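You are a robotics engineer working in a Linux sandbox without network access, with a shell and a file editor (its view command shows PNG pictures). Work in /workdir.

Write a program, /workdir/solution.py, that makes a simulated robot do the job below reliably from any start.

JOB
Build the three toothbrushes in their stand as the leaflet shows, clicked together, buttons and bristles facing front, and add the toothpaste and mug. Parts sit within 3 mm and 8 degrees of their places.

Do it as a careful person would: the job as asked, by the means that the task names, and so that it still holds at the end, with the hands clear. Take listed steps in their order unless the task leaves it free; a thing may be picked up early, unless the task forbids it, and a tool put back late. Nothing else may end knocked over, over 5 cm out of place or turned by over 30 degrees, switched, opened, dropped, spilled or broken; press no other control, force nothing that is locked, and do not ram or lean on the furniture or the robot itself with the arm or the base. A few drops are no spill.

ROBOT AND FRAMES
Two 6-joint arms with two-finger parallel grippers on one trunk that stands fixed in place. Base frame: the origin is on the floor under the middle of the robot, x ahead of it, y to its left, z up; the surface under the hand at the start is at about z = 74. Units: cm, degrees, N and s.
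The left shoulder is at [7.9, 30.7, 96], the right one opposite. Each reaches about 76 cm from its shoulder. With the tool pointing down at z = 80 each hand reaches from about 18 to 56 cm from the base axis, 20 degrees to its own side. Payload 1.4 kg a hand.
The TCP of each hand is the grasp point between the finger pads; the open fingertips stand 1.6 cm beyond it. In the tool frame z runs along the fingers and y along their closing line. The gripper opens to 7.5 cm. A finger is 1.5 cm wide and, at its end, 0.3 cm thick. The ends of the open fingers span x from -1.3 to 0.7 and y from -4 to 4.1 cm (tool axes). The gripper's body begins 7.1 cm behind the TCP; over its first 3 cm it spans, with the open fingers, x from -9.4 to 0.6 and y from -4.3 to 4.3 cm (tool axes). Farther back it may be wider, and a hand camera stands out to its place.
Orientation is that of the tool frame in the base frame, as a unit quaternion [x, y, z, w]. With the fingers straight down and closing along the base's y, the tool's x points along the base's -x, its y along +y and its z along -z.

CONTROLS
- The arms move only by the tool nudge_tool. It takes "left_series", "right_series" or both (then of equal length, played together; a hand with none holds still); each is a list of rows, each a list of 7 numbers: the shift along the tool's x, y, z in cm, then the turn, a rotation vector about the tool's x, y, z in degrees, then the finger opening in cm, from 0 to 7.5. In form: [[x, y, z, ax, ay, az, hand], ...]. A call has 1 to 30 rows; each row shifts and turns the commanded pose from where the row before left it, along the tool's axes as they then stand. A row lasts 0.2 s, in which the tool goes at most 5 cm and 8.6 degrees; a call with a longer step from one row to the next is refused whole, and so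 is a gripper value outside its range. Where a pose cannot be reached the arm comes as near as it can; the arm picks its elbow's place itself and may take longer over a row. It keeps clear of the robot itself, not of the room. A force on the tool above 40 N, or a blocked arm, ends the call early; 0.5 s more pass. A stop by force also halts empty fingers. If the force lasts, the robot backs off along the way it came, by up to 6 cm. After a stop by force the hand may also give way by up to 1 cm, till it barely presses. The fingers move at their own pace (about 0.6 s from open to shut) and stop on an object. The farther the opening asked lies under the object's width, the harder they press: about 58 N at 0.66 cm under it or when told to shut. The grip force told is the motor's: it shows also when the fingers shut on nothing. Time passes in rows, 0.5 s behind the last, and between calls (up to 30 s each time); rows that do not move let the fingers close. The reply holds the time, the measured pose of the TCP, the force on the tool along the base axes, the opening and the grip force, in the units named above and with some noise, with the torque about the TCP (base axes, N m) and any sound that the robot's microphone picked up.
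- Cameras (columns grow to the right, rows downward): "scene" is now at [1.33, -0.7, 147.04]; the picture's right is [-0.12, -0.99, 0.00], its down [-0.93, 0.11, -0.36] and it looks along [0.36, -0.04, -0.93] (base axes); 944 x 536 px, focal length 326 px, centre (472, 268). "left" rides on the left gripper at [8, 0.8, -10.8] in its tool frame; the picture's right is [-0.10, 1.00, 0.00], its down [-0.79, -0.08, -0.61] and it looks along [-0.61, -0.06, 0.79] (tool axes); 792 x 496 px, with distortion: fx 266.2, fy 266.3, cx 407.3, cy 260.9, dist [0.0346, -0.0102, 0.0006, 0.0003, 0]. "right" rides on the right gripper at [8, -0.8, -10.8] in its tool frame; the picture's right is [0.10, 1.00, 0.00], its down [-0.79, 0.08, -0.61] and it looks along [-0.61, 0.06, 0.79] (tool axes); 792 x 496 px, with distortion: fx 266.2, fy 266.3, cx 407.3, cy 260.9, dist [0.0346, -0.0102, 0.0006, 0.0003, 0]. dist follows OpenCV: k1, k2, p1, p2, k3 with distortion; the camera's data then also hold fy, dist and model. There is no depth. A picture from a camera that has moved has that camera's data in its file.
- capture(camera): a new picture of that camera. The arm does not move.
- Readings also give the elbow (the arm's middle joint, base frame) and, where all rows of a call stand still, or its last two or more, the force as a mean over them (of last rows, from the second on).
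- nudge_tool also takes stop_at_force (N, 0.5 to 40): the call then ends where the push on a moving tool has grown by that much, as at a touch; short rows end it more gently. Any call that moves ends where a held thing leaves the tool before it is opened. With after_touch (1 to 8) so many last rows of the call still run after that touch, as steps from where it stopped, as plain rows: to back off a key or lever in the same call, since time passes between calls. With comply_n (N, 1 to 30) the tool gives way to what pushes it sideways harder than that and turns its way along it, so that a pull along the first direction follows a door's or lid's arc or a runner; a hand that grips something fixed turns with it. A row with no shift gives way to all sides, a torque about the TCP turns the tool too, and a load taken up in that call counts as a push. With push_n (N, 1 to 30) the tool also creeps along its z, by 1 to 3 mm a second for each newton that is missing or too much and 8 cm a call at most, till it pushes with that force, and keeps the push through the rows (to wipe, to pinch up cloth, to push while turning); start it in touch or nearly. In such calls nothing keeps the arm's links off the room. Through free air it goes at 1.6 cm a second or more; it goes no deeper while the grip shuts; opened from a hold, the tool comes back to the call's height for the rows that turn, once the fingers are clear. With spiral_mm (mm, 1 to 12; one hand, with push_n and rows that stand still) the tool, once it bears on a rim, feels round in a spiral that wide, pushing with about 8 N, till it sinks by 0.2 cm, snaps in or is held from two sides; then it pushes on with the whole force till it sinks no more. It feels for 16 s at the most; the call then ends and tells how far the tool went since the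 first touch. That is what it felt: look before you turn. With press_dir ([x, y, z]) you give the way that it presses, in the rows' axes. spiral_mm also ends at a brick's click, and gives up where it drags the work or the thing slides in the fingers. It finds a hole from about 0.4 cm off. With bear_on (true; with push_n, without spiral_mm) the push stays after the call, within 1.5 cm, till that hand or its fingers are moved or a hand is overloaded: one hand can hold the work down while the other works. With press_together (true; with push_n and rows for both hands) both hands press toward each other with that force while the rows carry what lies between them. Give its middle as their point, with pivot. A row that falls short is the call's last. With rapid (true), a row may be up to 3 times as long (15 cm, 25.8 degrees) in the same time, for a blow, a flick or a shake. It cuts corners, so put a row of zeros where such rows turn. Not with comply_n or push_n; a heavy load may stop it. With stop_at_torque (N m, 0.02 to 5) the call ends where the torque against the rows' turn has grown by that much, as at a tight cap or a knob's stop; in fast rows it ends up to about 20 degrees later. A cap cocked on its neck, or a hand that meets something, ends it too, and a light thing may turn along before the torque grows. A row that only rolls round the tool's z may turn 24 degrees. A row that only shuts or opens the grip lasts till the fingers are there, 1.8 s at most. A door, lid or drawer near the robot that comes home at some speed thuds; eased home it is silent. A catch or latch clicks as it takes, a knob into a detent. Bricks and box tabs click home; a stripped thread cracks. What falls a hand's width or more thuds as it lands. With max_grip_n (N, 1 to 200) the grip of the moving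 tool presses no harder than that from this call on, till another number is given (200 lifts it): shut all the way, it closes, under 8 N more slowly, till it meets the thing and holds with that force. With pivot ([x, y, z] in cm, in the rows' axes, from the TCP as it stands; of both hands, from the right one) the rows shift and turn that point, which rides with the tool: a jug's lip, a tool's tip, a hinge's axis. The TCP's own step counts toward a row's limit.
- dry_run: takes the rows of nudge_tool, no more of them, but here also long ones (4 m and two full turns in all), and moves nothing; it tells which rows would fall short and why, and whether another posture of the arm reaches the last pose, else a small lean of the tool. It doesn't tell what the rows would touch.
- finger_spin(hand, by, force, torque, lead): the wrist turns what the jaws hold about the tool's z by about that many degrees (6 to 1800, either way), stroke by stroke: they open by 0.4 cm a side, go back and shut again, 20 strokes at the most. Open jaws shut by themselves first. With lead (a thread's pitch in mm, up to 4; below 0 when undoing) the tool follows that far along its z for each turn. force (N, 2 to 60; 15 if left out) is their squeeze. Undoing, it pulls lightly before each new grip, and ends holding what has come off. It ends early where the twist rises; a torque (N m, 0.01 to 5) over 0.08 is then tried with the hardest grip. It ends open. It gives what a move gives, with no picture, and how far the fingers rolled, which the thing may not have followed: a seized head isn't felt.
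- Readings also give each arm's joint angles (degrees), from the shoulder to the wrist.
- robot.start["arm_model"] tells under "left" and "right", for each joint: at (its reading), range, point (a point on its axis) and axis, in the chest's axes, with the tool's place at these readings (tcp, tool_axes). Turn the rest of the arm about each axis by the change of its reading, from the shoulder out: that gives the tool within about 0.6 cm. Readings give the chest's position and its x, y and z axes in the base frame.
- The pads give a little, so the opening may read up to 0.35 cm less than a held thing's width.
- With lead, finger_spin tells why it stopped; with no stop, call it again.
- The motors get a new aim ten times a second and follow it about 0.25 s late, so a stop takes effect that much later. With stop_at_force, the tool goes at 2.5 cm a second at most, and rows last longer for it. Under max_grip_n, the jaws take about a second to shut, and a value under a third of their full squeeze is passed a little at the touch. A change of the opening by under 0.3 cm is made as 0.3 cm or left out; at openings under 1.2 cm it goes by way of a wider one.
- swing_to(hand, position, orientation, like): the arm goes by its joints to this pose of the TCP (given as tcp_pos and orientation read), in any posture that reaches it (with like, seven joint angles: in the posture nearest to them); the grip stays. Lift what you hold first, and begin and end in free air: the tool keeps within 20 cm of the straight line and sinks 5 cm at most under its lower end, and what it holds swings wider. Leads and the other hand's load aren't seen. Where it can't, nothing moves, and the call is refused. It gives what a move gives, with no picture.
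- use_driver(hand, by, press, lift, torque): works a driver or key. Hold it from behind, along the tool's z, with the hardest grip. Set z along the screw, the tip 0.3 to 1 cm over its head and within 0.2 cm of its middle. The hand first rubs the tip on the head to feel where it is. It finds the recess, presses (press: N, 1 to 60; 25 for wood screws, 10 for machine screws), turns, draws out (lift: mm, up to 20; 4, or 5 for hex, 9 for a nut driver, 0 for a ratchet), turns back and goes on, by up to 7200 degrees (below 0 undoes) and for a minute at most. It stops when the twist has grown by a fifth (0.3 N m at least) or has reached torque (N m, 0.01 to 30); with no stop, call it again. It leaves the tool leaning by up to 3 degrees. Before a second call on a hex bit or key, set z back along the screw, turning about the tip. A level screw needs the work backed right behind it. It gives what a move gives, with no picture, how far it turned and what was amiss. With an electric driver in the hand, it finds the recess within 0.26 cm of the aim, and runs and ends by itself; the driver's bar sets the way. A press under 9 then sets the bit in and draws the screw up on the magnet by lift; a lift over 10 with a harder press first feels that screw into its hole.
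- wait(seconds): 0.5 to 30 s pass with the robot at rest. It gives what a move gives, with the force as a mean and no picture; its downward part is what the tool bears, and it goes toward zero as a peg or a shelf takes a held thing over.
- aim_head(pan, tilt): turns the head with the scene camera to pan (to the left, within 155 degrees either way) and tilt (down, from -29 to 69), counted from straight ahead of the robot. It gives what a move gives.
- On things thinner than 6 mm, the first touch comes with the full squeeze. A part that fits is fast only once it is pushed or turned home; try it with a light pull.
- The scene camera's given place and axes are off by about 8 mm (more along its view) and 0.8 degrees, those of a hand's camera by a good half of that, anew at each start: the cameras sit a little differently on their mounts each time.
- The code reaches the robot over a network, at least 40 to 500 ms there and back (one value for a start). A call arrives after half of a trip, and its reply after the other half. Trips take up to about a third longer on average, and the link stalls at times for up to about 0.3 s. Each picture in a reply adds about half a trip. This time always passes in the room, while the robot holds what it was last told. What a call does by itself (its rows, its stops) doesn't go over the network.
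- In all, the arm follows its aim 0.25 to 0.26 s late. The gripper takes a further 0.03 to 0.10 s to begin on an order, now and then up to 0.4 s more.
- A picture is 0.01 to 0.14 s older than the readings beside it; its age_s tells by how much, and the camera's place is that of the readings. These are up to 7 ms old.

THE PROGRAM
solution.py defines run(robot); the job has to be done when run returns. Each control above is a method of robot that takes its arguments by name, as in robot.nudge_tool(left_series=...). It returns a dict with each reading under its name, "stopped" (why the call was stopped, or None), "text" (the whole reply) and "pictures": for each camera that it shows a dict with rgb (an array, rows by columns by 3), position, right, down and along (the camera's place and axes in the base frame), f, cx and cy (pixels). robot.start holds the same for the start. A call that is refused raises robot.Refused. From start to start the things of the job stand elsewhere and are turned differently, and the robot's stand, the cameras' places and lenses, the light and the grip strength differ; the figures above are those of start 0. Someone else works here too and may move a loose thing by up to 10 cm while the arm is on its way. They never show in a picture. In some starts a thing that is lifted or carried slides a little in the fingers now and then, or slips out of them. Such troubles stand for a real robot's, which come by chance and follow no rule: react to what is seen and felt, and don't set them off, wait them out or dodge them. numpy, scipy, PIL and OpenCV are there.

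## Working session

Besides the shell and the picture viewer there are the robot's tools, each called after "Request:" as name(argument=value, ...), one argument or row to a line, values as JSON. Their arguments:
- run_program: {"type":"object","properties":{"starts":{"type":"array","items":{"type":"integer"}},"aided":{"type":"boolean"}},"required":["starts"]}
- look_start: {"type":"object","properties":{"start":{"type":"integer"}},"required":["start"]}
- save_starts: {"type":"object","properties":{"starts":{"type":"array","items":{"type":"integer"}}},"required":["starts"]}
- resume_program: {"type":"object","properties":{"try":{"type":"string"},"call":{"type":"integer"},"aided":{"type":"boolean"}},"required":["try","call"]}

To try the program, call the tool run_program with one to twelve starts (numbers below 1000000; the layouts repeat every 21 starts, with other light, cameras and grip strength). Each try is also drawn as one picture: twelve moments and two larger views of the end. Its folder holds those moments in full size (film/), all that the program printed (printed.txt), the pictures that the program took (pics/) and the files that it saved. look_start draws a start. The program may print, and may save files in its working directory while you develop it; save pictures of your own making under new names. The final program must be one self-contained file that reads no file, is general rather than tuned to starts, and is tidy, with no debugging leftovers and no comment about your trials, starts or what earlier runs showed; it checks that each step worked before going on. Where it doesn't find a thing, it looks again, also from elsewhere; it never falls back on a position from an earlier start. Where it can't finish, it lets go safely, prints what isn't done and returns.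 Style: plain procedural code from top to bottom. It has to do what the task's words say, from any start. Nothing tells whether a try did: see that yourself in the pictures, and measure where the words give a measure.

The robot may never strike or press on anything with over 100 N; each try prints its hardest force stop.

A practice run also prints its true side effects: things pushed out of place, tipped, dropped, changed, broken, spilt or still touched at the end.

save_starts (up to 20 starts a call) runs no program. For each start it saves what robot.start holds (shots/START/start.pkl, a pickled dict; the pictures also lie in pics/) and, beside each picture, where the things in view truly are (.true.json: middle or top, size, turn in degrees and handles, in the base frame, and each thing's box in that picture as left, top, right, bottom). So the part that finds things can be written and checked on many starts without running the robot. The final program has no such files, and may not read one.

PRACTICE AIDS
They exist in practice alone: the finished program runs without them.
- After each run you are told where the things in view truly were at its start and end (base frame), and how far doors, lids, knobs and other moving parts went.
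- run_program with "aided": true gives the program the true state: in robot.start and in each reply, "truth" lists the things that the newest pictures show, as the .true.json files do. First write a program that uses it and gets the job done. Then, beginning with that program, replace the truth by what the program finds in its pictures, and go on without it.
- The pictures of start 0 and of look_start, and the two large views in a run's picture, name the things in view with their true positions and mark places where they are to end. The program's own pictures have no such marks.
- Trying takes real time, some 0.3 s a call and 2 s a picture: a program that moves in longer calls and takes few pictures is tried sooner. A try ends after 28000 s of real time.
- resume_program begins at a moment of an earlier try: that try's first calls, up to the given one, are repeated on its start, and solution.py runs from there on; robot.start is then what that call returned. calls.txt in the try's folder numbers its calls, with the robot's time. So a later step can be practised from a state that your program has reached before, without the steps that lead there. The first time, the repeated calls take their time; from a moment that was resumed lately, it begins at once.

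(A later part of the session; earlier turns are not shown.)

```bash
cd /workdir/dev; cat src/00_head.py src/40_arm.py
```

```text
"""Builds three toothbrushes in their stand and adds the toothpaste and the mug.

Units are cm, degrees and N. Poses are 4 x 4 matrices; a thing's own frame has its origin in
the middle of its foot, z up along its axis and its front toward -y.
"""
from itertools import product

import cv2
import numpy as np
from numpy.linalg import inv, norm
from scipy.ndimage import minimum_filter1d
from scipy.optimize import least_squares
from scipy.sparse.csgraph import dijkstra
from scipy.spatial import ConvexHull
from scipy.spatial.transform import Rotation

TABLE = 74.0

# The robot's body: the trunk's radius and two corners of the shelf that carries the arms.
TRUNK_RADIUS, SHELF = 11.0, np.array([[-50, -42.3, 0], [17.6, 42.3, 85.4]])

# The arms.
SIDE = {"left": 1, "right": -1}
ARM_BASE = {"left": np.array([6.0, 30, 96]), "right": np.array([6.0, -30, 96])}
UPPER_ARM, UPPER_ARM_RADIUS, FOREARM, WRIST_LINK = 26.4, 6.5, np.array([24.5, 0, 6]), 7.4
WRIST_CENTRE = np.array([-4.4, 0, -16.63])
FINGERS_DOWN = np.diag([-1.0, 1, -1, 1])
JOINT_RANGE = np.array([[-110, -60, 22, -88, -88, -118], [110, 118, 155, 88, 88, 118]])
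STIFFNESS = np.radians([75, 75, 75, 10, 10, 10])
FRICTION = np.array([0.15, 0.35, -0.3, 0.2, 0.2, 0.2])
MODEL_SPREAD = np.repeat([3.5, 3.5, 1.0, 1.0, 0.5, 0.5], 3)
TIP_BALLS = 10
PARKED = {"left": np.array([60.0, 0, 95, 80, 0, 0]), "right": np.array([-60.0, 0, 95, 80, 0, 0])}

# Colours: direction from grey in the plane of log(red / green) and log(blue / green), how far
# the direction may stray, and the least distance from grey.
HUES = {"teal": (183, 17, 0.35), "blue": (157, 16, 0.22), "purple": (59, 28, 0.3),
        "green": (228, 24, 0.3), "yellow": (277, 10, 0.55), "orange": (300, 12, 0.78)}
WOOD_TINT = np.array([0.29, -0.31])
EDGE_BLUR = 0.3

# The stand and what goes into it.
BRUSH_HOLES = {"teal": (-13.5, 0.4), "purple": (-7.2, 0.4), "orange": (-0.9, 0.4)}
TUBE_HOLE, MUG_HOLE = (5.4, 0.4), (12.5, 0.0)
STAND_TOP, BOARD_TOP = 2.8, 0.77
PEG_ROWS, PEG_PITCH = {"motor": 3.5, "head": -3.5}, 6.5
PEG_SIZES = {"motor": (0, 0, 1.65, 0.9), "head": (0, 0, 2.6, 0.25)}
SLABS = ("stand", "board", "block")
TURN_PERIOD = {"motor": 360, "head": 360, "tube": 180}
MARK_HEIGHTS = {"motor": 4.2, "head": 6.8, "tube": 11.0}

# Each thing as a rounded box: half its length and width without the rounding, its height, the rounding.
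SIZES = {"stand": (17, 4.25, 2.8, 0), "board": (9.35, 5.92, 0.8, 0), "block": (7.5, 2, 1.8, 0),
         "sleeve": (0, 0, 4.8, 1.2), "battery": (0, 0, 4.9, 0.7), "motor": (0, 0, 10.4, 1.25),
         "head": (0, 0.3, 7.5, 0.7), "mug": (0, 0, 8.5, 2.8), "tube": (0.7, 0, 12.6, 1.6),
         "leaflet": (21.5, 0.2, 30, 0)}
LEAFLET_LEAN = 24

# For each part: the height of the grip over its foot, its width there and the grip's force; then
# the height of its foot over the table where it is clear of its seat, where it meets the seat's
# rim, where it has surely entered, where the hand lets go and where it is home.
HANDLING = ("grip", "width", "force", "hover", "rim", "entered", "release", "home")
PARTS = {"sleeve": (3.7, 2.4, 200, 3.6, 2.8, 2.5, 1.2, 0.8),
         "battery": (4.1, 1.4, 200, 6.35, 5.56, 5.2, 3.6, 1.2),
         "motor": (5.4, 2.45, 200, 6.7, 5.56, 5.28, 4.8, 4.8),
         "head": (3.15, 1.05, 200, 16.0, 15.2, 14.9, 13.25, 13.25),
         "mug": (7.0, 5.6, 25, 3.6, 2.8, 2.3, 0.7, 0.8),
         "tube": (11.0, 1.3, 18, 3.6, 2.8, 2.1, 0.7, 0.8)}
GOES_ON = {"battery": "sleeve", "motor": "sleeve", "head": "motor"}
STEPS = (["sleeve"], ["battery"], ["motor"], ["head"], ["mug", "tube"])

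# Grips: the hand's pitch against a part's axis, and the heights at which a fallen part may be held.
PITCHES = (0, 10, 20, 30, 37, 44, 50, 54, 58, 62)
FALLEN_PITCHES = (52, 57, 62, 75, 90, 105, 120)
FALLEN_GRIPS = {"sleeve": (1.5, 2.5, 3.4), "battery": (1.5, 2.6, 3.6), "motor": (2, 3.5, 5, 6.5),
                "head": (1.2, 2.1, 3), "mug": (2.5, 4.5, 6.5), "tube": (1.5, 4, 5.5)}
LIFT, RELAY_COST, TUBE_SQUEEZE = 3.0, 5, 0.89

# How far a part may have slid down and swung in the fingers, and the spread around each guess.
SLIPS = [(0, 0), (0.7, 0), (1.4, 0), (2.1, 0), (0, 8), (0, -8), (0, 16), (0, -16), (0, 24), (0, -24)]
SLIP_SPREAD = (0.15, 0.15, 0.35, 3, 3, 1)

# Where a part is tried over its seat, round by round (along the hand's heading and across it),
# and the pushes that follow each other until it clicks.
FEELS = 0.17 * np.array([[(0, 0), (-1, 0), (1, 0), (-0.3, 0.9), (-0.3, -0.9)],
                         [(0, 0), (-2, 0), (2, 0), (-1.3, 1), (-1.3, -1)],
                         [(-0.5, 0), (-3, 0), (0.7, 1.1), (0.7, -1.1), (-2.3, 0)]]) - [0.09, 0]
TUBE_FEELS = 0.15 * np.array([(0.3, 0), (0, 0), (0.7, 0), (-0.7, 0), (0, 1), (0, -1), (1.7, 0), (-1.7, 0)])[:, None]
PUSHES = (25, 33, 42, 50)

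# A brush head that sinks this far under a light push is beside its shaft; other parts are well in.
DEEP = 1.35

# A part is given up after so many steps of work on it, or so many that led nowhere.
MOST_TRIES, MOST_STALLS = 30, 4
# ---------------------------------------------------------------- driving an arm

def new_arm(robot, hand):
    """An arm's state. Its model holds the errors of its six joints, its base and its tool."""
    joints = read_joints(hand, robot.start)
    mount = inv(links(hand, joints)[3]) @ camera_pose(robot.start["pictures"][hand])
    return dict(robot=robot, hand=hand, joints=joints, aim=joints, lag=np.zeros(6), opening=7.5, width=7.5,
                adrift=False, clicked=False, ready=False, leg=None, load=None, told_mount=mount, mount=mount,
                wood=None, sights=[], model=np.zeros(18), doubt=np.diag(MODEL_SPREAD ** 2))


def base_error(arm, model):
    return shift(ARM_BASE[arm["hand"]]) @ motion(model[6:12]) @ shift(-ARM_BASE[arm["hand"]])


def tool_at(arm, joints=None, model=None):
    """Where the tool truly is at these joint readings."""
    joints, model = arm["joints"] if joints is None else joints, arm["model"] if model is None else model
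    return base_error(arm, model) @ links(arm["hand"], joints + model[:6])[3] @ motion(model[12:])


def joints_for(arm, tool):
    """The joint readings at which the tool truly has this pose."""
    model = arm["model"]
    return solve_joints(arm["hand"], inv(base_error(arm, model)) @ tool @ inv(motion(model[12:]))) - model[:6]


def rows_through(hand, aims, rapid):
    """The tool's steps through sets of joint angles; a step that is too long for a row is halved."""
    poses = links(hand, aims)[3]
    steps = step_between(poses[:-1], poses[1:])
    sizes = np.maximum(norm(steps[:, :3], axis=1) / 4.9, norm(steps[:, 3:], axis=1) / 8.4) / (3 if rapid else 1)
    long = np.flatnonzero(sizes > 1)
    if len(long):
        return rows_through(hand, np.insert(aims, long + 1, (aims[long] + aims[long + 1]) / 2, 0), rapid)
    return steps


def play(arm, aims, opening=None, **options):
    """Commands a row for each set of joint angles and takes in the readings. Returns whether all rows ran."""
    hand = arm["hand"]
    arm["opening"] = arm["opening"] if opening is None else float(opening)
    steps = rows_through(hand, np.array([arm["aim"], *aims]), "rapid" in options)
    rows = [[*step.tolist(), arm["opening"]] for step in steps]
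    for first in range(0, len(rows), 30):
        reply = arm["robot"].nudge_tool(**{hand + "_series": rows[first:first + 30]}, **options)
        arm.update(joints=read_joints(hand, reply), aim=aims[-1], width=reply[hand + "_grip_width"])
        arm["clicked"] |= "snap" in reply["text"]
        if "left the tool" in reply["text"]:
            arm["width"] = 0
        if reply["stopped"] or "out of reach" in reply["text"]:
            arm.update(aim=arm["joints"] + (0 if reply["stopped"] else arm["lag"]), adrift=True)
            return False
    return True


def anchor(arm):
    """Commands the pose that the arm has: after a stop or a pose out of reach, the command is no longer known."""
    hand, side, q = arm["hand"], SIDE[arm["hand"]], arm["joints"]
    tool = links(hand, q)[3]
    try:
        reply = arm["robot"].swing_to(hand=hand, position=tool[:3, 3].tolist(),
                                      orientation=Rotation.from_matrix(tool[:3, :3]).as_quat().tolist(),
                                      like=np.r_[-side * q[0], q[1], 0, q[2:4], 90 + side * q[4], side * q[5]].tolist())
    except arm["robot"].Refused:
        return
    arm.update(aim=q, joints=read_joints(hand, reply), lag=np.zeros(6), adrift=bool(reply["stopped"]))


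def fill_in(hand, corners, strides):
    """Joint angles along straight lines through the corners, starting and stopping gently.

    The strides (cm a row) hold for all lines or are given line by line.
    """
    fine = np.concatenate([*np.linspace(corners[:-1], corners[1:], 20, endpoint=False, axis=1), corners[-1:]])
    poses = links(hand, fine)[3]
    turns = Rotation.from_matrix(np.swapaxes(poses[:-1, :3, :3], 1, 2) @ poses[1:, :3, :3]).magnitude()
    lengths = np.maximum(norm(np.diff(poses[:, :3, 3], axis=0), axis=1), np.degrees(turns) / 1.7)
    marks = np.r_[0, np.cumsum(lengths / np.repeat(np.broadcast_to(strides, len(corners) - 1), 20) + 1e-9)]
    count = int(marks[-1]) + 4
    paces = np.minimum(np.minimum(np.arange(count) + 0.7, np.arange(count)[::-1] + 0.5), 2.5)
    stops = marks[-1] * np.cumsum(paces) / paces.sum()
    return np.stack([np.interp(stops, marks, column) for column in fine.T], -1)


def glide(arm, corners, strides=4.0, opening=None, settle=False):
    """Moves through joint readings. Returns whether it got to the last.

    Settling shakes the joints' friction out at the end, and so shows how far they lag behind the
    command. A hand that lags far behind rests on something, and is told to stay where it is.
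    """
    aims = fill_in(arm["hand"], np.array([arm["aim"], *(np.array(corners) + arm["lag"])]), strides)
    far = abs(corners[-1] - arm["joints"]).max() > 12
    if settle:
        aims = np.r_[aims, aims[-1] + tremor(np.linspace(3, 0, 9))]
    arrived = play(arm, aims, opening)
    if settle and arrived:
        if norm(jacobian(arm["hand"], arm["joints"])[:3] @ (arm["aim"] - arm["joints"])) > 1.9:
            anchor(arm)
            return False
        arm["lag"] = arm["lag"] + (1 if far else 0.5) * (arm["aim"] - arm["joints"] - arm["lag"])
    return arrived


def tremor(sizes):
    """Joint steps to and fro, in multiples of the joints' friction."""
    return np.outer(sizes * (-1) ** np.arange(len(sizes)), FRICTION)


def set_fingers(arm, opening, force=200):
    return play(arm, [arm["aim"]] * 3, opening, max_grip_n=force)


def slide(arm, tools, stride=2.0, settle=True):
    """Moves the tool along straight lines through some poses."""
    poses = [start @ motion(share * step_between(start, end))
             for start, end in zip([tool_at(arm), *tools], tools) for share in (0, 0.25, 0.5, 0.75, 1)]
    return glide(arm, joints_for(arm, np.array(poses)), stride, None, settle)


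def give(arm, force):
    """The joint angles by which the command has to lead for the tool to press down with a force."""
    return -force * jacobian(arm["hand"], arm["joints"] + arm["model"][:6])[2] * np.degrees(0.01) / STIFFNESS


def sink(arm, tool, force=0.0):
    """Lowers the tool to a pose near by and then presses down lightly, trembling so that nothing sticks."""
    drop = tool_at(arm)[2, 3] - tool[2, 3]
    heights = np.r_[np.linspace(drop, 0, 4 + int(abs(drop) / 0.3)), np.zeros(9)]
    forces = force * ramp(np.arange(len(heights))[::-1], 9, 6)
    aims = joints_for(arm, shift(np.outer(heights, [0, 0, 1])) @ tool) + arm["lag"] + np.outer(forces, give(arm, 1))
    sizes = np.r_[np.full(len(heights) - 9, 1.5), 2, 3, 3.5, 3.5, 3.5, 3.5, 2.5, 1.3, 0]
    return play(arm, aims + tremor(sizes))
```

```bash
cd /workdir/dev; cat src/20_shapes.py src/30_vision.py
```

```text
# ---------------------------------------------------------------- shapes, as sets of convex solids

def solid(points, colour, traced=True):
    """The convex hull of points. The outline of a traced solid is looked for in pictures."""
    points = np.asarray(points, float)
    hull = ConvexHull(points)
    faces = hull.equations
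    edges, sides = [], []
    for face, (corners, neighbours) in enumerate(zip(hull.simplices, hull.neighbors)):
        for k, other in enumerate(neighbours):
            if other > face and faces[face, :3] @ faces[other, :3] < 1 - 1e-9:
                edges.append(points[np.delete(corners, k)])
                sides.append(faces[[face, other]])
    middle = (points.min(0) + points.max(0)) / 2
    return dict(colour=colour, traced=traced, points=points[hull.vertices], planes=np.unique(faces.round(7), axis=0),
                edges=np.array(edges), sides=np.array(sides), middle=middle, size=norm(points - middle, axis=1).max())


def lathe(profile, centre=(0, 0)):
    """Rings of points around a vertical axis, one for each (height, radius)."""
    angles = np.linspace(0, 2 * np.pi, 40, endpoint=False)
    return np.concatenate([np.c_[centre[0] + radius * np.cos(angles), centre[1] + radius * np.sin(angles),
                                 np.full(40, height)] for height, radius in profile])


def box(xs, ys, zs):
    return np.array([(x, y, z) for x in xs for y in ys for z in zs])


def hole(centre, radius, height):
    return solid(lathe([(height - 0.01, radius), (height + 0.01, radius)], centre), "shade")


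def stand_shape():
    xs, ys = (-17, 17), (-4.25, 4.25)
    shape = [solid(box(xs, ys, (0, STAND_TOP - 0.02)), None, False),
             solid(box(xs, ys, (STAND_TOP - 0.02, STAND_TOP)), "white"),
             hole(TUBE_HOLE, 1.66, STAND_TOP), hole(MUG_HOLE, 2.86, STAND_TOP)]
    for colour, (x, y) in BRUSH_HOLES.items():
        shape.append(hole((x, y), 1.26, STAND_TOP))
        shape.append(solid(box((x - 1.4, x + 1.4), (-4.27, -2.19), (STAND_TOP - 0.01, STAND_TOP + 0.02)), colour))
        shape.append(solid(box((x - 1.4, x + 1.4), (-4.27, -4.2), (0.5, STAND_TOP)), colour, False))
    return shape


def part_shape(kind, colour):
    if kind == "sleeve":
        return [solid(lathe([(0, 1.03), (0.17, 1.195), (4, 1.195)]), colour),
                solid(lathe([(4, 0.97), (4.76, 0.97)]), "white"), hole((0, 0), 0.745, 4.76)]
    if kind == "battery":
        return [solid(lathe([(0, 0.645), (0.05, 0.695), (3.85, 0.695)]), colour),
                solid(lathe([(3.85, 0.695), (4.86, 0.695)]), "white")]
    if kind == "motor":
        return [solid(lathe([(0, 1.24), (1.3, 1.25), (5.55, 1.215), (8.41, 0.875)]), colour),
                solid(lathe([(8.41, 0.245), (10.28, 0.245), (10.4, 0.14)]), "steel"),
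                solid(box((-0.39, 0.39), (-1.32, -1.1), (3.32, 4.98)), "white")]
    if kind == "head":
        disc = carry(shift([0, 0, 6.8]) @ spin(0, 90), lathe([(-0.32, 0.68), (0.21, 0.68), (1.09, 0.605)]))
        return [solid(lathe([(0, 0.688), (2.1, 0.615), (4.4, 0.385)]), colour),
                solid(lathe([(4.4, 0.385), (6.25, 0.335)]), colour), solid(disc, "white")]
    if kind == "tube":
        sections = ((2.58, 1.52, 1.52), (6.15, 1.81, 1.35), (8.65, 2.09, 0.85), (11.15, 2.37, 0.34), (12.65, 2.4, 0.06))
        rings = [lathe([(height, 1)]) * [x, y, 1] for height, x, y in sections]
        return [*(solid(np.r_[low, high], colour) for low, high in zip(rings, rings[1:])),
                solid(lathe([(0, 1.43), (0.17, 1.6), (2.5, 1.6), (2.58, 1.53)]), "white")]
    if kind == "mug":
        return [solid(lathe([(0, 2.55), (0.25, 2.8), (8.49, 2.8)]), colour), hole((0, 0), 2.58, 8.49)]
    x, y, height, _ = SIZES[kind]
    return [solid(box((-x, x), (-y, y), (0, height)), colour)]


def hand_shape(opening):
    """The fingers and the gripper's body in the tool frame."""
    shape = [solid(box((-9.4, 0.6), (-4.8, 4.8), (-12, -7.1)), "black", False)]
    joint = [(0.53, 0, -0.6), (0.53, 0.56, -0.6), (-2.5, 0, -0.6), (-2.5, 0.36, -0.6)]
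    tip = np.r_[box((0.35, -0.79), (0, 0.31), (1.6,)), joint]
    root = np.r_[joint, [(0.7, 2.4, -4), (0.7, 2.7, -7.1), (0.7, 0.2, -7.1), (-9.4, 0.2, -7.1), (-9.4, 1.5, -7.1)]]
    for side in (1, -1):
        shape.append(solid((tip + [0, opening / 2, 0]) * [1, side, 1], "black"))
        shape.append(solid((root + [0, opening / 2, 0]) * [1, side, 1], "black", False))
    return shape


def shadow_shape(opening):
    """The gap between the fingers, where a held part is too dark to make out."""
    return [solid(np.concatenate([piece["points"] for piece in hand_shape(opening)[1:]]), None, False)]
# ---------------------------------------------------------------- pictures

def camera_pose(picture):
    pose = shift(picture["position"])
    left, _, right = np.linalg.svd(np.array([picture["right"], picture["down"], picture["along"]]).T)
    pose[:3, :3] = left @ right
    return pose


def make_view(picture, pose):
    return dict(rgb=picture["rgb"].astype(np.float32), pose=pose,
                focal=np.array([picture["f"], picture.get("fy", picture["f"])]),
                centre=np.array([picture["cx"], picture["cy"]]) - 0.5, lens=picture.get("dist", np.zeros(5)))


def project(view, points):
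    local = (points - view["pose"][:3, 3]) @ view["pose"][:3, :3]
    flat = local[..., :2] / np.maximum(local[..., 2:], 1e-3)
    square = np.minimum((flat ** 2).sum(-1, keepdims=True), 3.6)
    k1, k2, p1, p2, _ = view["lens"]
    skew = 2 * flat[..., :1] * flat[..., 1:] * [p1, p2] + (square + 2 * flat ** 2) * [p2, p1]
    return view["centre"] + view["focal"] * (flat * (1 + k1 * square + k2 * square ** 2) + skew)


def point_at(view, pixel, height):
    """Where the ray through a pixel meets a level plane."""
    flat = np.zeros(2)
    for _ in range(8):
        flat += (pixel - project(view, carry(view["pose"], [[*flat, 1]]))[0]) / view["focal"]
    ray = view["pose"][:3, :3] @ [*flat, 1]
    return view["pose"][:3, 3] + ray * (height - view["pose"][2, 3]) / min(ray[2], -1e-6)


def in_picture(view, pixels, border=5):
    return ((pixels > border) & (pixels < np.array(view["rgb"].shape[1::-1]) - border)).all(-1)


def sample(image, pixels):
    return cv2.remap(image, pixels.astype(np.float32), None, cv2.INTER_LINEAR, borderMode=cv2.BORDER_REPLICATE)


def table_grid(xs, ys, pitch, height=TABLE):
    x, y = np.meshgrid(np.arange(*xs, pitch), np.arange(*ys, pitch))
    return np.stack([x, y, np.full(x.shape, height)], -1)


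def wood_colour(view):
    """The colour of the table, which tells how this camera and this light tint things."""
    pixels = project(view, table_grid((26, 86), (-55, 55), 1.0))
    colours = sample(view["rgb"], pixels)[in_picture(view, pixels)] + 4
    red, blue = np.log(colours[:, [0, 2]] / colours[:, [1]]).T
    return np.median(colours[(red > 0.2) & (red < 0.55) & (blue < -0.2) & (blue > -0.7)], axis=0)


def ramp(value, low, high):
    return np.clip((value - low) / (high - low), 0, 1)


def likeness(rgb, colour, wood):
    """From 0 to 1, how well picture values fit a named colour."""
    level = np.log((rgb + 4) / wood)
    red = level[..., 0] - level[..., 1] + WOOD_TINT[0]
    blue = level[..., 2] - level[..., 1] + WOOD_TINT[1]
    strength, light = np.hypot(red, blue), level[..., 1]
    if colour in HUES:
        hue, stray, least = HUES[colour]
        off = abs(wrap(np.degrees(np.arctan2(blue, red)) - hue))
        least = least * (1 - 0.55 * ramp(rgb.max(-1), 215, 255))
        return ramp(off, stray * 1.3, stray * 0.7) * ramp(strength, least * 0.8, least * 1.25) * ramp(light, -1.6, -1.1)
    plain = ramp(strength, 0.36, 0.2)
    if colour == "white":
        return plain * ramp(light, -0.3, 0.7)
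    if colour == "grey":
        return ramp(np.hypot(red + 0.06, blue - 0.06), 0.22, 0.1) * ramp(light, -0.8, -0.4) * ramp(light, 0.9, 0.6)
    if colour == "steel":
        return plain * ramp(light, 0.8, 0.3)
    if colour == "black":
        return ramp(strength, 0.4, 0.22) * ramp(light, 0.5, -0.1)
    if colour == "wood":
        return ramp(np.hypot(red - WOOD_TINT[0], (blue - WOOD_TINT[1]) / 2), 0.17, 0.11)
    return ramp(light, 1.15, -0.35) * 1.5


# ---------------------------------------------------------------- fitting shapes to pictures

def hidden(eye, points, blockers):
    """Which points lie behind or in one of the blockers, a list of (pose, shape)."""
    covered = np.zeros(len(points), bool)
    for pose, shape in blockers:
        start = carry(inv(pose), [eye])[0]
        rays = carry(inv(pose), points) - start
        lengths = norm(rays, axis=1)
        rays = rays / lengths[:, None]
        for piece in shape:
            near = np.flatnonzero(~covered & (norm(np.cross(rays, piece["middle"] - start), axis=1) < piece["size"]))
            if len(near):
                rate = rays[near] @ piece["planes"][:, :3].T + 1e-12
                depth = -(piece["planes"] @ [*start, 1]) / rate
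                enter, leave = np.where(rate < 0, depth, 0).max(1), np.where(rate > 0, depth, np.inf).min(1)
                covered[near] = (enter < leave - 1e-4) & (enter < lengths[near] - 0.06)
    return covered


def outline(view, shape, pose, blockers=(), spacing=2.5):
    """Points on the visible outlines of a shape, in its own frame, with their outward directions.

    Their weights let the short ends of a part count beside its long sides.
    """
    eye = carry(inv(pose), [view["pose"][:3, 3]])[0]
    points, outward, colours = [], [], []
    for piece in shape:
        facing = piece["sides"] @ [*eye, 1] > 0
        edges = piece["edges"][facing[:, 0] != facing[:, 1]]
        if not piece["traced"] or not len(edges):
            continue
        ends = unit(edges - eye)
        marks = np.r_[0, np.cumsum(norm(ends[:, 1] - ends[:, 0], axis=1))]
        count = int(np.clip(marks[-1] * view["focal"][0] / spacing, 8, 140))
        number_of, share = np.divmod(np.interp((np.arange(count) + 0.5) * marks[-1] / count, marks,
                                               np.arange(len(marks))), 1)
        start, end = edges[number_of.astype(int)].transpose(1, 0, 2)
        across = unit(np.cross(start - eye, end - eye))
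        points.append(start + share[:, None] * (end - start))
        outward.append(across * np.sign(across @ (eye - piece["middle"]))[:, None])
        colours += [piece["colour"]] * count
    points, outward = np.concatenate(points), np.concatenate(outward)
    placed = carry(pose, points)
    pixels = project(view, placed)
    normals = unit(project(view, carry(pose, points + 0.01 * outward)) - pixels)
    seen = in_picture(view, pixels) & ~hidden(view["pose"][:3, 3], placed, [(pose, shape)])
    margin = 2 * outward * norm(points - eye, axis=1, keepdims=True) / view["focal"][0]
    for side in (1, -1):
        seen[seen] = ~hidden(view["pose"][:3, 3], carry(pose, (points + side * margin)[seen]), blockers)
    colours, beyond = np.array(colours), eye + 3 * (points + margin - eye)
    for colour in set(colours):
        chosen = seen & (colours == colour)
        alike = [piece for piece in shape if piece["colour"] == colour]
        seen[chosen] = ~hidden(eye, beyond[chosen], [(np.eye(4), alike)])
    weights = (np.maximum(normals[seen] @ normals[seen].T, 0) ** 6).sum(1) ** -0.6
    return dict(points=points[seen], pixels=pixels[seen], normals=normals[seen], colours=colours[seen],
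                weights=weights / weights.sum())


def sweep(view, line, reach, stride=1, gap=1.5):
    """The shift in pixels that best lays an outline on the picture, and how well it then fits."""
    steps = np.arange(-reach, reach + 1, stride)
    corner = np.floor(line["pixels"].min(0) - reach - gap - 2).astype(int)
    width, height = np.ceil(line["pixels"].max(0) + reach + gap + 3).astype(int) - corner
    patch = sample(view["rgb"], np.stack(np.meshgrid(np.arange(width), np.arange(height)), -1) + corner)
    charts = {colour: likeness(patch, colour, view["wood"]) for colour in set(line["colours"])}
    total = np.zeros((len(steps), len(steps)))
    pixels = line["pixels"] - corner
    for pixel, normal, colour, weight in zip(pixels, line["normals"], line["colours"], line["weights"]):
        inner, outer = (charts[colour][y - reach:y + reach + 1:stride, x - reach:x + reach + 1:stride]
                        for x, y in np.round([pixel - gap * normal, pixel + gap * normal]).astype(int))
        total += weight * np.maximum(inner - outer, -0.15)
    row, column = np.unravel_index(total.argmax(), total.shape)
    return steps[[column, row]], total.max()


def find_edges(view, line, reach):
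    """For each outline point, how far out along its normal its colour ends, and how clearly."""
    steps = np.arange(-reach - 3, reach + 3.01, 0.5)
    grid = line["pixels"][:, None] + steps[:, None] * line["normals"][:, None]
    along = line["normals"][:, None, ::-1] * [0.7, -0.7]
    rgb = sum(sample(view["rgb"], grid + k * along) for k in (-1, 0, 1)) / 3
    member = np.zeros(rgb.shape[:2])
    for colour in set(line["colours"]):
        chosen = line["colours"] == colour
        member[chosen] = likeness(rgb[chosen], colour, view["wood"])
    level = np.log(rgb + 12)
    sharp = ramp(norm(level[:, 4:-8] - level[:, 8:-4], axis=-1), 0.05, 0.3)
    fall = sharp * (0.3 + 0.7 * np.maximum(member[:, 3:-9] - member[:, 9:-3], -0.1))
    best = (fall * np.exp(-0.5 * (steps[6:-6] / (reach + 1)) ** 2)).argmax(1)
    rows = np.arange(len(best))[:, None]
    window = ((rgb[rows, best[:, None] + np.arange(13)] + 4) / 255) ** 2.2
    contrast = window[:, :3].mean(1) - window[:, -3:].mean(1)
    slope = np.einsum("nsc,nc->ns", window[:, :-2] - window[:, 2:], contrast)
    slope = np.maximum(slope - 0.25 * slope.max(1, keepdims=True), 0) + 1e-12
    offsets = steps[6 + best] + slope @ np.arange(-2.5, 2.6, 0.5) / slope.sum(1)
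    return offsets, fall[rows[:, 0], best]


def fit(view, shape, pose, spread, search=0.0, blockers=(), frame=None):
    """Moves a shape until its outline lies on the picture's edges.

    spread gives how far it may shift and turn along the axes of frame (its own, if None);
    search is how far off (cm) it may be at first. Returns the pose, the share of the outline
    that was found, the number of points found and how firmly they fix the pose.
    """
    frame = pose if frame is None else frame
    rider, step, prior = inv(frame) @ pose, np.zeros(7), np.r_[spread, EDGE_BLUR] ** -2
    scale = view["focal"][0] / norm(carry(pose, [shape[0]["middle"]])[0] - view["pose"][:3, 3])
    wide = int(np.clip(search * scale, 0, 70))
    reaches = [reach for reach in (14, 9, 6) if reach < 0.2 * wide * shape[0]["size"] ** 0.4] + [4, 3, 2, 1.5]
    for reach in ([0] if wide > 2 else []) + reaches:
        line = outline(view, shape, frame @ motion(step[:6]) @ rider, blockers)
        if len(line["points"]) < 8:
            return dict(pose=pose, share=0.0, count=0)
        if reach:
            offsets, clear = find_edges(view, line, reach)
        else:
            offsets = line["normals"] @ sweep(view, line, wide, 1 + wide // 25, 1.5 + wide / 25)[0]
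            clear = np.ones(len(offsets))
        edges = line["pixels"] + offsets[:, None] * line["normals"]
        trust = ramp(clear, 0.1, 0.35) * line["weights"] * min(len(offsets), 25) / 0.3 ** 2
        for _ in range(4):
            misses, rows = slopes(lambda s: s[6] + ((project(view, carry(frame @ motion(s[:6]) @ rider, line["points"]))
                                                     - edges) * line["normals"]).sum(1), step)
            weights = trust / (1 + (misses / (reach / 3 if reach else 99)) ** 2)
            firm = rows.T @ (rows * weights[:, None])
            step = step - np.linalg.solve(firm + np.diag(prior), rows.T @ (weights * misses) + prior * step)
    found = (abs(misses) < 0.9) & (clear > 0.15)
    firm = firm[:6, :6] - np.outer(firm[6, :6], firm[6, :6]) / (firm[6, 6] + prior[6])
    return dict(pose=frame @ motion(step[:6]) @ rider, share=line["weights"] @ found, count=found.sum(), firm=firm)


def best_fit(fits):
    return max(fits, key=lambda seen: seen["share"])


def narrowed(spread, seen):
    """What is left of a spread after a fit."""
    return np.sqrt(np.diag(inv(seen["firm"] + np.diag(spread ** -2))))
```

```bash
cd /workdir/dev; cat src/60_plan.py src/61_legs.py src/90_run.py; cat lg.py; cat ps.py
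```

```text
# ---------------------------------------------------------------- planning

def hand_balls(opening):
    """Balls (x, y, z, radius) that fill the hand and its camera, in the tool frame; the fingertips first."""
    balls = []
    for z, back, thickness, count in ((1.3, -1.0, 0.6, 2), (0.4, -1.7, 0.6, 3), (-0.6, -2.5, 0.7, 3),
                                      (-1.8, -3.8, 1.2, 4), (-3.2, -5.6, 2.0, 4), (-4.7, -8, 2.6, 4),
                                      (-6.1, -9.4, 2.9, 5)):
        for share in np.linspace(0, 1, count):
            radius = max(thickness * (1 - 0.45 * share * (z > -4)) / 2, 0.3)
            x = (0.55 - radius) * (1 - share) + (back + radius) * share
            balls += [(x, side * (opening / 2 + radius), z, radius) for side in (1, -1)]
    balls += [(x, y, -8.8, 1.9) for x in (-7.8, -5.5, -3.3, -1.0) for y in (-3.1, -1, 1, 3.1)]
    balls += [(-4.4, 0, z, 3.4) for z in (-12.5, -16, -19.5)]
    return np.array(balls + [(8, 0, -10.9, 2.3), (5.5, 0, -12, 1.6), (3, 0, -12.8, 1.5), (0.5, 0, -13, 1.5)])


def load_balls(arm):
    thing, held = arm["load"]
    x, y, length, radius = SIZES[thing["kind"]]
    radius += max(x, y)
    heights = np.linspace(radius * 0.6, length - radius * 0.6, 7)
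    return np.c_[carry(held, np.outer(heights, [0, 0, 1])), np.full(7, radius)]


def shelf_gap(points):
    beyond = np.maximum(SHELF[0] - points, points - SHELF[1])
    return norm(np.maximum(beyond, 0), axis=-1) + np.minimum(beyond.max(-1), 0)


def body_gap(arm, elbow, points):
    """How far points of a hand are from the shelf and from their own upper arm."""
    shoulder = ARM_BASE[arm["hand"]]
    along = unit(elbow[:, None, :3, 3] - shoulder)
    nearest = shoulder + along * np.clip(((points - shoulder) * along).sum(-1, keepdims=True), 0, UPPER_ARM)
    return np.minimum(shelf_gap(points), norm(points - nearest, axis=-1) - UPPER_ARM_RADIUS)


def clearance(arm, joints, balls, things):
    """For each set of joint readings, how far each ball and the arm stay from the table, the robot and the things."""
    elbow, knuckle, wrist, tool = base_error(arm, arm["model"]) @ links(arm["hand"], joints + arm["model"][:6])
    limbs = [knuckle + share * (elbow - knuckle) for share in (0, 0.2, 0.4)] + [(knuckle + wrist) / 2]
    hand = carry(tool @ motion(arm["model"][12:]), balls[:, :3])
    points = np.concatenate([hand, np.stack(limbs, 1)[..., :3, 3], carry(wrist, [[4, 0, 0], [7.2, 0, 0]])], axis=1)
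    gaps = np.minimum(points[..., 2] - TABLE, norm(points[..., :2], axis=-1) - TRUNK_RADIUS)
    gaps[:, :len(balls)] = np.minimum(gaps[:, :len(balls)], body_gap(arm, elbow, hand))
    for thing in things:
        gaps = np.minimum(gaps, gap_to(thing, points))
    return gaps - np.r_[balls[:, 3], [4.5] * 4, [3.2] * 2]


def least_gap(world, arm, joints, opening):
    """For each set of joint readings, how near the arm, its hand and its load come to anything."""
    balls, things = hand_balls(max(opening, arm["width"])), others(world)
    if arm["load"]:
        balls, things = np.r_[balls, load_balls(arm)], others(world, arm["load"][0])
    return clearance(arm, joints, balls, things).min(1)


def way_points(arm, goal):
    """Joint readings that a way may pass through: over and beside its start, its middle and its goal."""
    anchors = np.linspace(arm["joints"], goal, 3)
    sideways = [*product((0, -5, 5), repeat=2), (-12, 0), (0, 12), (0, -12)]
    offsets = [(*side, height) for side in sideways for height in (0, 3, 7, 12, 19)]
    beside = joints_for(arm, shift(offsets)[:, None] @ tool_at(arm, anchors))
    raised = anchors + np.outer((8, 16, 28, 44), [0, -1, 0, 1, 0, 0])[:, None]
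    return np.r_[beside[joint_room(beside) > 3], np.clip(raised, JOINT_RANGE[0] + 3, JOINT_RANGE[1] - 3).reshape(-1, 6)]


def danger(gaps, wanted):
    """What each cm of a way costs on top of its length, where it leaves less room than is wanted."""
    return 5 * np.maximum(1 - gaps / wanted, 0) ** 2 + 40 * np.maximum(0.8 - gaps, 0) ** 2


def route(world, arm, goal, opening, wanted):
    """A short way to a set of joint readings that keeps clear of everything and carries a load low.

    Returns joint readings along it and the gap at each. The legs between way points are first
    only estimated, and measured when they come to lie on the best way.
    """
    nodes = np.r_[[arm["joints"], goal], way_points(arm, goal)]
    gaps = least_gap(world, arm, nodes, opening)
    kept = (gaps > min(gaps[:2].min(), 1.5)) | (np.arange(len(nodes)) < 2)
    nodes, risks = nodes[kept], danger(gaps[kept], wanted)
    marks = carry(tool_at(arm, nodes), [[0, 0, 0], WRIST_CENTRE, arm["mount"][:3, 3]])
    lengths = norm(marks[:, None] - marks, axis=-1).max(-1)
    heights = (marks[:, 0, 2] - TABLE) * bool(arm["load"]) / 50
    plain = 4 + lengths * (1 + heights[:, None] + heights)
    costs, legs = 1.15 * plain + 1.5 * (risks[:, None] + risks), {}
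    while True:
        before, way = dijkstra(costs, indices=1, return_predecessors=True)[1], [0]
        while way[-1] != 1:
            way.append(before[way[-1]])
        unmeasured = [leg for leg in zip(way, way[1:]) if leg not in legs]
        if not unmeasured:
            return [np.concatenate(pieces) for pieces in zip(*(legs[leg] for leg in zip(way, way[1:])))]
        for start, end in unmeasured:
            joints = np.linspace(nodes[start], nodes[end], 3 + int(lengths[start, end] / 1.2))
            gaps = least_gap(world, arm, joints, opening)
            legs[start, end] = joints, gaps
            costs[end, start] = plain[start, end] + lengths[start, end] * danger(gaps, wanted).mean()
def standing_grips(thing):
    """The ways to hold a standing part, in its own frame.

    Each has the tool's pose, a pose clear of the part to come from, the part's width between the
    fingers, an opening and a cost. A flat hand holds with its very tips, and a brush head higher
    up, to keep off the table. A tube held by its edges, or a head held askew, is hard to seat well;
    and only a flat hand passes a head's bristles when it is askew.
    """
    kind, (_, _, height, radius) = thing["kind"], SIZES[thing["kind"]]
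    turn, pitch = np.reshape(np.meshgrid(range(-180, 180, {"tube": 90, "head": 30}.get(kind, 15)), PITCHES), (2, -1))
    by_edges, askew = (kind == "tube") & (abs(turn) == 90), (kind == "head") & (abs(turn) != 90)
    level = thing["grip"] + (kind == "head") * 1.6 * ramp(pitch, 54, 62)
    tool = hand_pose(np.outer(level, [0, 0, 1]), turn, pitch) @ shift(np.outer(ramp(pitch, 44, 54), [0, 0, -0.9]))
    clear = np.where(pitch[:, None, None] < 50, lifted(tool, height - thing["grip"] + 2.8),
                     lifted(tool, 1.5) @ shift([0, 0, -radius - 3.5]))
    grips = dict(tool=tool, clear=clear, width=thing["width"] + 2.9 * by_edges, cost=2.0 * by_edges + 12.0 * askew,
                 opening=np.minimum(thing["width"] + 1.8 + 3.3 * by_edges + 0.6 * askew, 7.3),
                 seat_cost=10.0 * by_edges + 100.0 * askew)
    return {name: values[~askew | (pitch > 40)] for name, values in grips.items()}


def grips_from_above(thing, choices):
    """Grips of a part that lies on its side, with the fingertips just over what it lies on or will lie on.

    Each choice gives the grip's level along the part, the hand's pitch against the part's axis,
    its sway about that axis, its roll and the fingers' spare opening.
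    """
    (_, _, length, radius), side = SIZES[thing["kind"]], underside(thing["pose"])
    level, pitch, sway, roll, spare = np.transpose(choices)
    by_ends = abs(roll) == 90
    width = np.where(by_ends, length, 2 * radius - 0.2 * (thing["kind"] == "head"))
    opening, back = np.minimum(width + spare, 7.3), 0
    tool = spin(2, side + sway) @ hand_pose(np.outer(level, [0, 0, 1]), 0, pitch) @ spin(2, roll)
    balls = np.array([hand_balls(some)[:TIP_BALLS, :3] for some in opening])
    for pose in (thing["pose"], lying(thing, [0, 0, TABLE], 0, side)):
        short = max(lowest_point(thing, pose), TABLE) + 0.55 - carry(pose @ tool, balls)[..., 2].min(1)
        back = np.maximum(back, short / np.maximum(-(pose @ tool)[:, 2, 2], 0.1))
    tool = tool @ shift(np.outer(np.minimum(back, 1.5), [0, 0, -1]))
    cost = (((level - 0.45 * length) / 3) ** 2 + 0.5 * (2 - spare) + np.where(by_ends, 2, abs(sway) / 10)
            + 100 * np.maximum(back - 1.4, 0))
    return dict(tool=tool, clear=tool @ shift([0, 0, -radius - 4]), width=width, opening=opening, cost=cost,
                slack=0.25 * (spare < 1))


def lying_grips(world, thing):
    """The usual ways to hold a lying part, and the best of the odd ones for where it lies.

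    The low pitches are the ones that can stand it up. A short part may also be held by its ends.
    """
    levels, length = FALLEN_GRIPS[thing["kind"]], SIZES[thing["kind"]][2]
    usual = list(product(levels, FALLEN_PITCHES, [0], (0, 180), (1, 2)))
    odd = list(product(levels, (55, 65, 78, 90, 102, 115, 125), (0, 12, -12, 24, -24, 36, -36), (0, 180), (0.6, 1.2)))
    odd += list(product([length / 2], (80, 90, 100), range(-45, 46, 15), (90, -90), (0.8, 1.6))) * (length < 5.5)
    best = take_costs(world, thing, grips_from_above(thing, odd)).min(0).argsort()[:16]
    return grips_from_above(thing, usual + [odd[number] for number in best])


def grip_costs(world, thing, poses, grips, rise, left_out=None):
    """How awkward it is to hold a part at poses and lift it, by (pose, arm, grip); infinite if impossible.

    What counts: nearness to things and to the joints' ends, a stretched arm, a blocked view, and
    likeness to a try that has failed. A grip's slack lets the fingertips wedge into a tight gap.
    """
    if len(poses) > 100:
        return np.concatenate([grip_costs(world, thing, some, grips, rise) for some in np.array_split(poses, 16)])
    tools, starts = poses[:, None] @ grips["tool"], poses[:, None] @ grips["clear"]
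    things = others(world, thing, left_out)
    pitches = np.degrees(np.arcsin(np.clip(-tools[..., 2, 0], -1, 1)))
    feet, middles = poses[:, None, :3, 3] + [0, 0, 1], (tools + poses[:, None])[..., :3, 3] / 2
    costs = np.full((len(poses), len(world["arms"]), len(grips["tool"])), np.inf)
    for number, arm in enumerate(world["arms"]):
        joints, raised, clear = (joints_for(arm, some) for some in (tools, lifted(tools, rise), starts))
        room, elbow = joint_room(np.array([joints, raised, clear])).min(0), np.minimum(joints, raised)[..., 2]
        gaps = np.full((*room.shape, 2), -1.0)
        for opening in set(grips["opening"]):
            chosen, balls = (room > 3) & (grips["opening"] == opening), hand_balls(opening)
            each = np.minimum(clearance(arm, joints[chosen], balls, things),
                              clearance(arm, clear[chosen], balls, things) - 0.4)
            gaps[chosen] = np.c_[2.5 * each[:, :TIP_BALLS].min(1), each[:, TIP_BALLS:].min(1)]
        near, far = (tools @ arm["mount"])[..., :3, 3], (starts @ arm["mount"])[..., :3, 3]
        rays = np.concatenate([np.linspace(*ends, 7)[1:-1] for ends in ((near, middles), (near, feet), (far, middles))])
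        sight = np.min([shelf_gap(rays), *(gap_to(other, rays) for other in things if other["kind"] in PARTS)], (0, 1))
        cost = (3 * np.maximum(1.3 - gaps.min(-1), 0) ** 2 + 3 * np.maximum(1 - room / 16, 0) ** 2
                + 6 * ramp(sight, 1, -1) ** 2 + 11 * ramp(elbow, 55, 27) ** 2 + ((pitches - 20) / 28) ** 2
                + (joints[..., 4] / 70) ** 2 + (joints[..., 5] / 130) ** 2)
        for hand, tool in thing["misses"]:
            unlike = (norm(((tools - tool) * [2, 2, 2, 0.25])[..., :3, :], axis=(-2, -1))) ** 2
            cost += 3 * np.exp(-unlike) * (hand == arm["hand"])
        free = (gaps[..., 0] > 0.1 - 2.5 * grips.get("slack", 0)) & (gaps[..., 1] > 0.1)
        costs[:, number] = np.where(free & arm["ready"], cost, np.inf)
    return costs


def free_spots(world, thing, on_side):
    """Poses in which a part can be set down on the table, well away from everything."""
    _, _, length, radius = SIZES[thing["kind"]]
    places = table_grid((26, 63), (-48, 49), 6.0).reshape(-1, 3)
    gaps = np.min([gap_to(other, places + [0, 0, 0.5]) for other in others(world, thing)], axis=0)
    places = places[on_table(world, places, 6 + 4 * on_side) & (gaps > 3.5 + (length / 2 if on_side else radius))]
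    if on_side:
        return lying(thing, places[:, None], np.arange(0, 360, 15), underside(thing["pose"])).reshape(-1, 4, 4)
    return upright(places[:, None], np.arange(0, 360, 15)).reshape(-1, 4, 4)


def spot_costs(world, thing, spots, grips):
    """The costs of the grips at spots on the table, the nearer spots being better."""
    ways = norm(spots[:, :2, 3] - thing["pose"][:2, 3], axis=1)
    return grip_costs(world, thing, spots, grips, LIFT) + ways[:, None, None] / 60


def take_costs(world, thing, grips):
    base = base_of(world, thing) if at_seat(world, thing) else None
    return grip_costs(world, thing, thing["pose"][None], grips, LIFT, base)[0] + grips["cost"]


def seat_costs(world, thing, grips):
    """The turns that a part may have in its seat, and the costs of the grips there."""
    spins = spin(2, np.arange(0, 360, TURN_PERIOD.get(thing["kind"], 15)))
    goals = lifted(seat_of(world, thing), thing["release"] - thing["home"]) @ spins
    costs = grip_costs(world, thing, goals, grips, thing["hover"] + 0.8 - thing["release"], base_of(world, thing))
    return spins, costs + grips["seat_cost"]


def cheapest(world, total, grips):
    """The leg with the least of costs given by (goal, arm, grip), or None."""
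    if not np.isfinite(total).any():
        return None
    goal, arm, grip = np.unravel_index(total.argmin(), total.shape)
    leg = {name: values[grip] for name, values in grips.items()}
    return dict(leg, arm=world["arms"][arm], goal=goal, cost=total.min())


def plan_leg(world, thing):
    """The next carry of a part, or None if there is no way.

    A standing part goes to its seat and a fallen one to a spot where it can stand; where no single
    grip does that well, it is first set down somewhere else.
    """
    grips = lying_grips(world, thing) if lies(thing) else standing_grips(thing)
    if fallen(thing):
        goals = free_spots(world, thing, False)
        put = spot_costs(world, thing, goals, grips)
    else:
        goals, put = seat_costs(world, thing, grips)
    pick, onward, direct = take_costs(world, thing, grips), put.min(0, initial=np.inf), len(goals)
    if (pick + onward).min() > pick.min() + onward.min() + RELAY_COST:
        spots = free_spots(world, thing, lies(thing))
        rest = spot_costs(world, thing, spots, grips)
        for _ in range(2):
            stay = (rest + onward + grips["cost"]).min((1, 2), keepdims=True) + RELAY_COST
            onward = np.minimum(onward, (rest + stay).min(0, initial=np.inf))
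        goals, put = np.r_[goals, spots], np.r_[put, rest + stay]
    leg = cheapest(world, pick + put, grips)
    return leg and dict(leg, to_seat=leg["goal"] < direct and not fallen(thing), goal=goals[leg["goal"]])


def plan_early_leg(world, thing):
    """A carry to a free spot for a part that the finished brushes would hem in, or None."""
    built = dict(world, things=[dict(other, pose=seat_of(world, other)) if "hole" in other else other
                                for other in world["things"]])
    grips = standing_grips(thing)
    pick = take_costs(world, thing, grips)
    if take_costs(built, thing, grips).min() <= pick.min() + RELAY_COST:
        return None
    spots, onward = free_spots(world, thing, False), seat_costs(built, thing, grips)[1].min(0) + grips["cost"]
    stay = (grip_costs(built, thing, spots, grips, LIFT) + onward).min((1, 2), keepdims=True)
    leg = cheapest(world, pick + spot_costs(world, thing, spots, grips) + stay, grips)
    return leg and dict(leg, to_seat=False, goal=spots[leg["goal"]])


def best_order(world, parts):
    """The cost and the order in which standing parts are least in each other's way."""
    options = [(np.inf if parts else 0, [])]
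    for thing in parts:
        grips = standing_grips(thing)
        pick, put = take_costs(world, thing, grips), seat_costs(world, thing, grips)[1]
        cost = min((pick + put).min(), pick.min() + put.min() + 1.5 * RELAY_COST, 100)
        pose, thing["pose"] = thing["pose"], seat_of(world, thing)
        later, order = best_order(world, [other for other in parts if other is not thing])
        thing["pose"] = pose
        options.append((cost + later, [thing, *order]))
    return min(options, key=lambda option: option[0])
# ---------------------------------------------------------------- the job

def is_due(world, thing):
    """Whether the parts that come before this one in its brush are in place."""
    return all(other["placed"] for other in world["parts"]
               if other.get("hole") == thing.get("hole") and other["home"] < thing["home"])


def next_part(world):
    """The part to work on: one that is lost or has fallen, or else one of the leaflet's earliest open step.

    Before the brushes grow tall, the parts of the last step are made sure to stay within reach.
    """
    todo = [thing for thing in world["parts"]
            if not thing["placed"] and thing["tries"] < MOST_TRIES and thing["stalls"] < MOST_STALLS]
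    upset = [thing for thing in todo if thing["pose"] is None or thing["rough"] or fallen(thing)]
    for thing in upset:
        if thing["stalls"] < 2:
            return thing
    for kinds in STEPS:
        for thing in todo:
            if "motor" in kinds and not thing["reachable"] and thing["stalls"] < 2:
                return thing
        due = [thing for thing in todo if thing["kind"] in kinds and is_due(world, thing)]
        due = [thing for thing in due if thing["stalls"] == min(other["stalls"] for other in due)]
        if due:
            first = [thing for thing in due if any(thing is other for other in upset)]
            return (first or best_order(world, due)[1])[0]
    return None


def work_on(world, thing):
    """Does what a part needs next: finding, a closer look or a carry. Returns whether that got anywhere."""
    if thing["pose"] is None:
        return look_for(world, thing)
    if thing["rough"]:
        return inspect(world, thing)
    if thing["kind"] in TURN_PERIOD and thing["yaw_doubt"] >= 6 and not fallen(thing):
        return find_turn(world, thing)
    if sits_right(world, thing):
        thing["placed"] = True
        return True
    if not thing["reachable"] and not fallen(thing):
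        leg = plan_early_leg(world, thing)
        thing["reachable"] = leg is None or thing["stalls"] > 1
        return thing["reachable"] or do_leg(world, thing, leg)
    leg = plan_leg(world, thing)
    return leg is not None and do_leg(world, thing, leg)


def get_ready(world):
    """Clears the head's view, finds the things and measures the arms. Returns whether the job can begin."""
    for arm in world["arms"]:
        glide(arm, [PARKED[arm["hand"]]])
    for pan, tilt in ((0, 55), (0, 63), (20, 55), (-20, 55)):
        world["robot"].aim_head(pan=pan, tilt=tilt)
        if first_survey(world, scene_view(world)):
            break
    else:
        return False
    for arm in world["arms"]:
        calibrate(world, arm)
        make_room(world)
    return any(arm["ready"] for arm in world["arms"])


def work_through(world):
    """Works on one part after another. A step that breaks off counts as one that got nowhere."""
    while True:
        survey(world)
        thing = next_part(world)
        if thing is None:
            return
        thing["tries"] += 1
        try:
            thing["stalls"] += not work_on(world, thing)
        except (world["robot"].Refused, ValueError) as trouble:
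            print(f"A step with the {name_of(thing)} broke off: {trouble}")
            thing["stalls"] += 1
            for arm in world["arms"]:
                if arm["load"]:
                    put_aside(world, arm)
                    let_go(arm)


def name_of(thing):
    return f"{thing.get('hole', '')} {thing['kind']}".strip()


def run(robot):
    """Does the job, and then goes over it once more with the arms out of the head's view."""
    world = new_world(robot)
    ready = get_ready(world)
    for _ in range(2 * ready):
        work_through(world)
        make_room(world)
    left = [name_of(thing) for thing in world["parts"] if not thing["placed"]]
    print("Not in place: " + ", ".join(left) if left else "All parts are in place.")
from dv import *
import os
def load(d):
    d=glob.glob(f'/workdir/runs/*{d}*')[-1] if not os.path.isdir(d) else d
    L=pickle.load(open(d+'/log.pkl','rb'))
    for e in L: e['dir']=d
    return L
def view_of(e):
    f=sorted((f for f in glob.glob(e['dir']+'/pics/*.png') if '/000_' not in f),key=lambda f:int(os.path.basename(f).split('_')[0]))[e['k']];rgb=cv2.imread(f)[:,:,::-1]
    a=e['arm'];v=make_view(dict(e['pic'],rgb=rgb),tool_at(a)@a['mount']);v.update(wood=a['wood'],tool=tool_at(a),hand=e['hand'],robot=[(tool_at(a),hand_shape(a['width']))]);return v
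def show(es,cols=6,size=330,pick=lambda e:e['fits'],pad=15):
    sheet([draw(view_of(e),pick(e),pad,size,f"{e['n']} {e['where']} "+' '.join(f"{f['share']:.2f}" for f in pick(e))) for e in es],cols)
def world_of(e):
    parts=[new_thing(k,"green" if k=="battery" else c)|dict(hole=c) for k in ("sleeve","battery","motor","head") for c in BRUSH_HOLES]+[new_thing("mug","yellow"),new_thing("tube","blue")]
    fixed=dict(stand=new_thing("stand","white"),board=new_thing("board","grey"),block=new_thing("block","grey"),leaflet=new_thing("leaflet","white"))
    w=dict(fixed,parts=parts,things=[*fixed.values(),*parts],table=e['extra']['table'],scene_error=e['extra']['scene_error'])
    for t,(k,c,p,placed),s in zip(w['things'],e['things'],e['extra']['state']): t.update(pose=p,placed=placed,pegged=s[0],yaw_doubt=s[1],rough=len(s)>2 and s[2])
    return w
# ps.py RUN from to [cols] [scene] : contact sheet of a try's pictures by call number
import sys,glob,os,cv2,numpy as np,json
d=glob.glob(f'/workdir/runs/*{sys.argv[1]}*')[-1];a,b=int(sys.argv[2]),int(sys.argv[3]);cols=int(sys.argv[4]) if len(sys.argv)>4 else 6
caps=[int(l.split()[0]) for l in open(d+'/calls.txt') if 'capture' in l]
fs=sorted((f for f in glob.glob(d+'/pics/*.png') if '/000_' not in f),key=lambda f:int(os.path.basename(f).split('_')[0]))
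assert len(fs)==len(caps),(len(fs),len(caps))
T=[];W=1560//cols
for n,f in zip(caps,fs):
    if a<=n<=b and ('scene' not in f or len(sys.argv)>5):
        im=cv2.imread(f);im=im[100:400,250:700] if 'scene' in f else im[0:330,160:655]
        im=cv2.resize(im,(W,W*2//3),interpolation=cv2.INTER_AREA);cv2.putText(im,f"{n} {os.path.basename(f).split('_')[1][0]}",(3,14),0,.5,(0,255,255),1);T.append(im)
T+=[T[0]*0]*(-len(T)%cols);cv2.imwrite('/workdir/dev/a.png',np.vstack([np.hstack(T[i:i+cols]) for i in range(0,len(T),cols)]));print(len(T))
```

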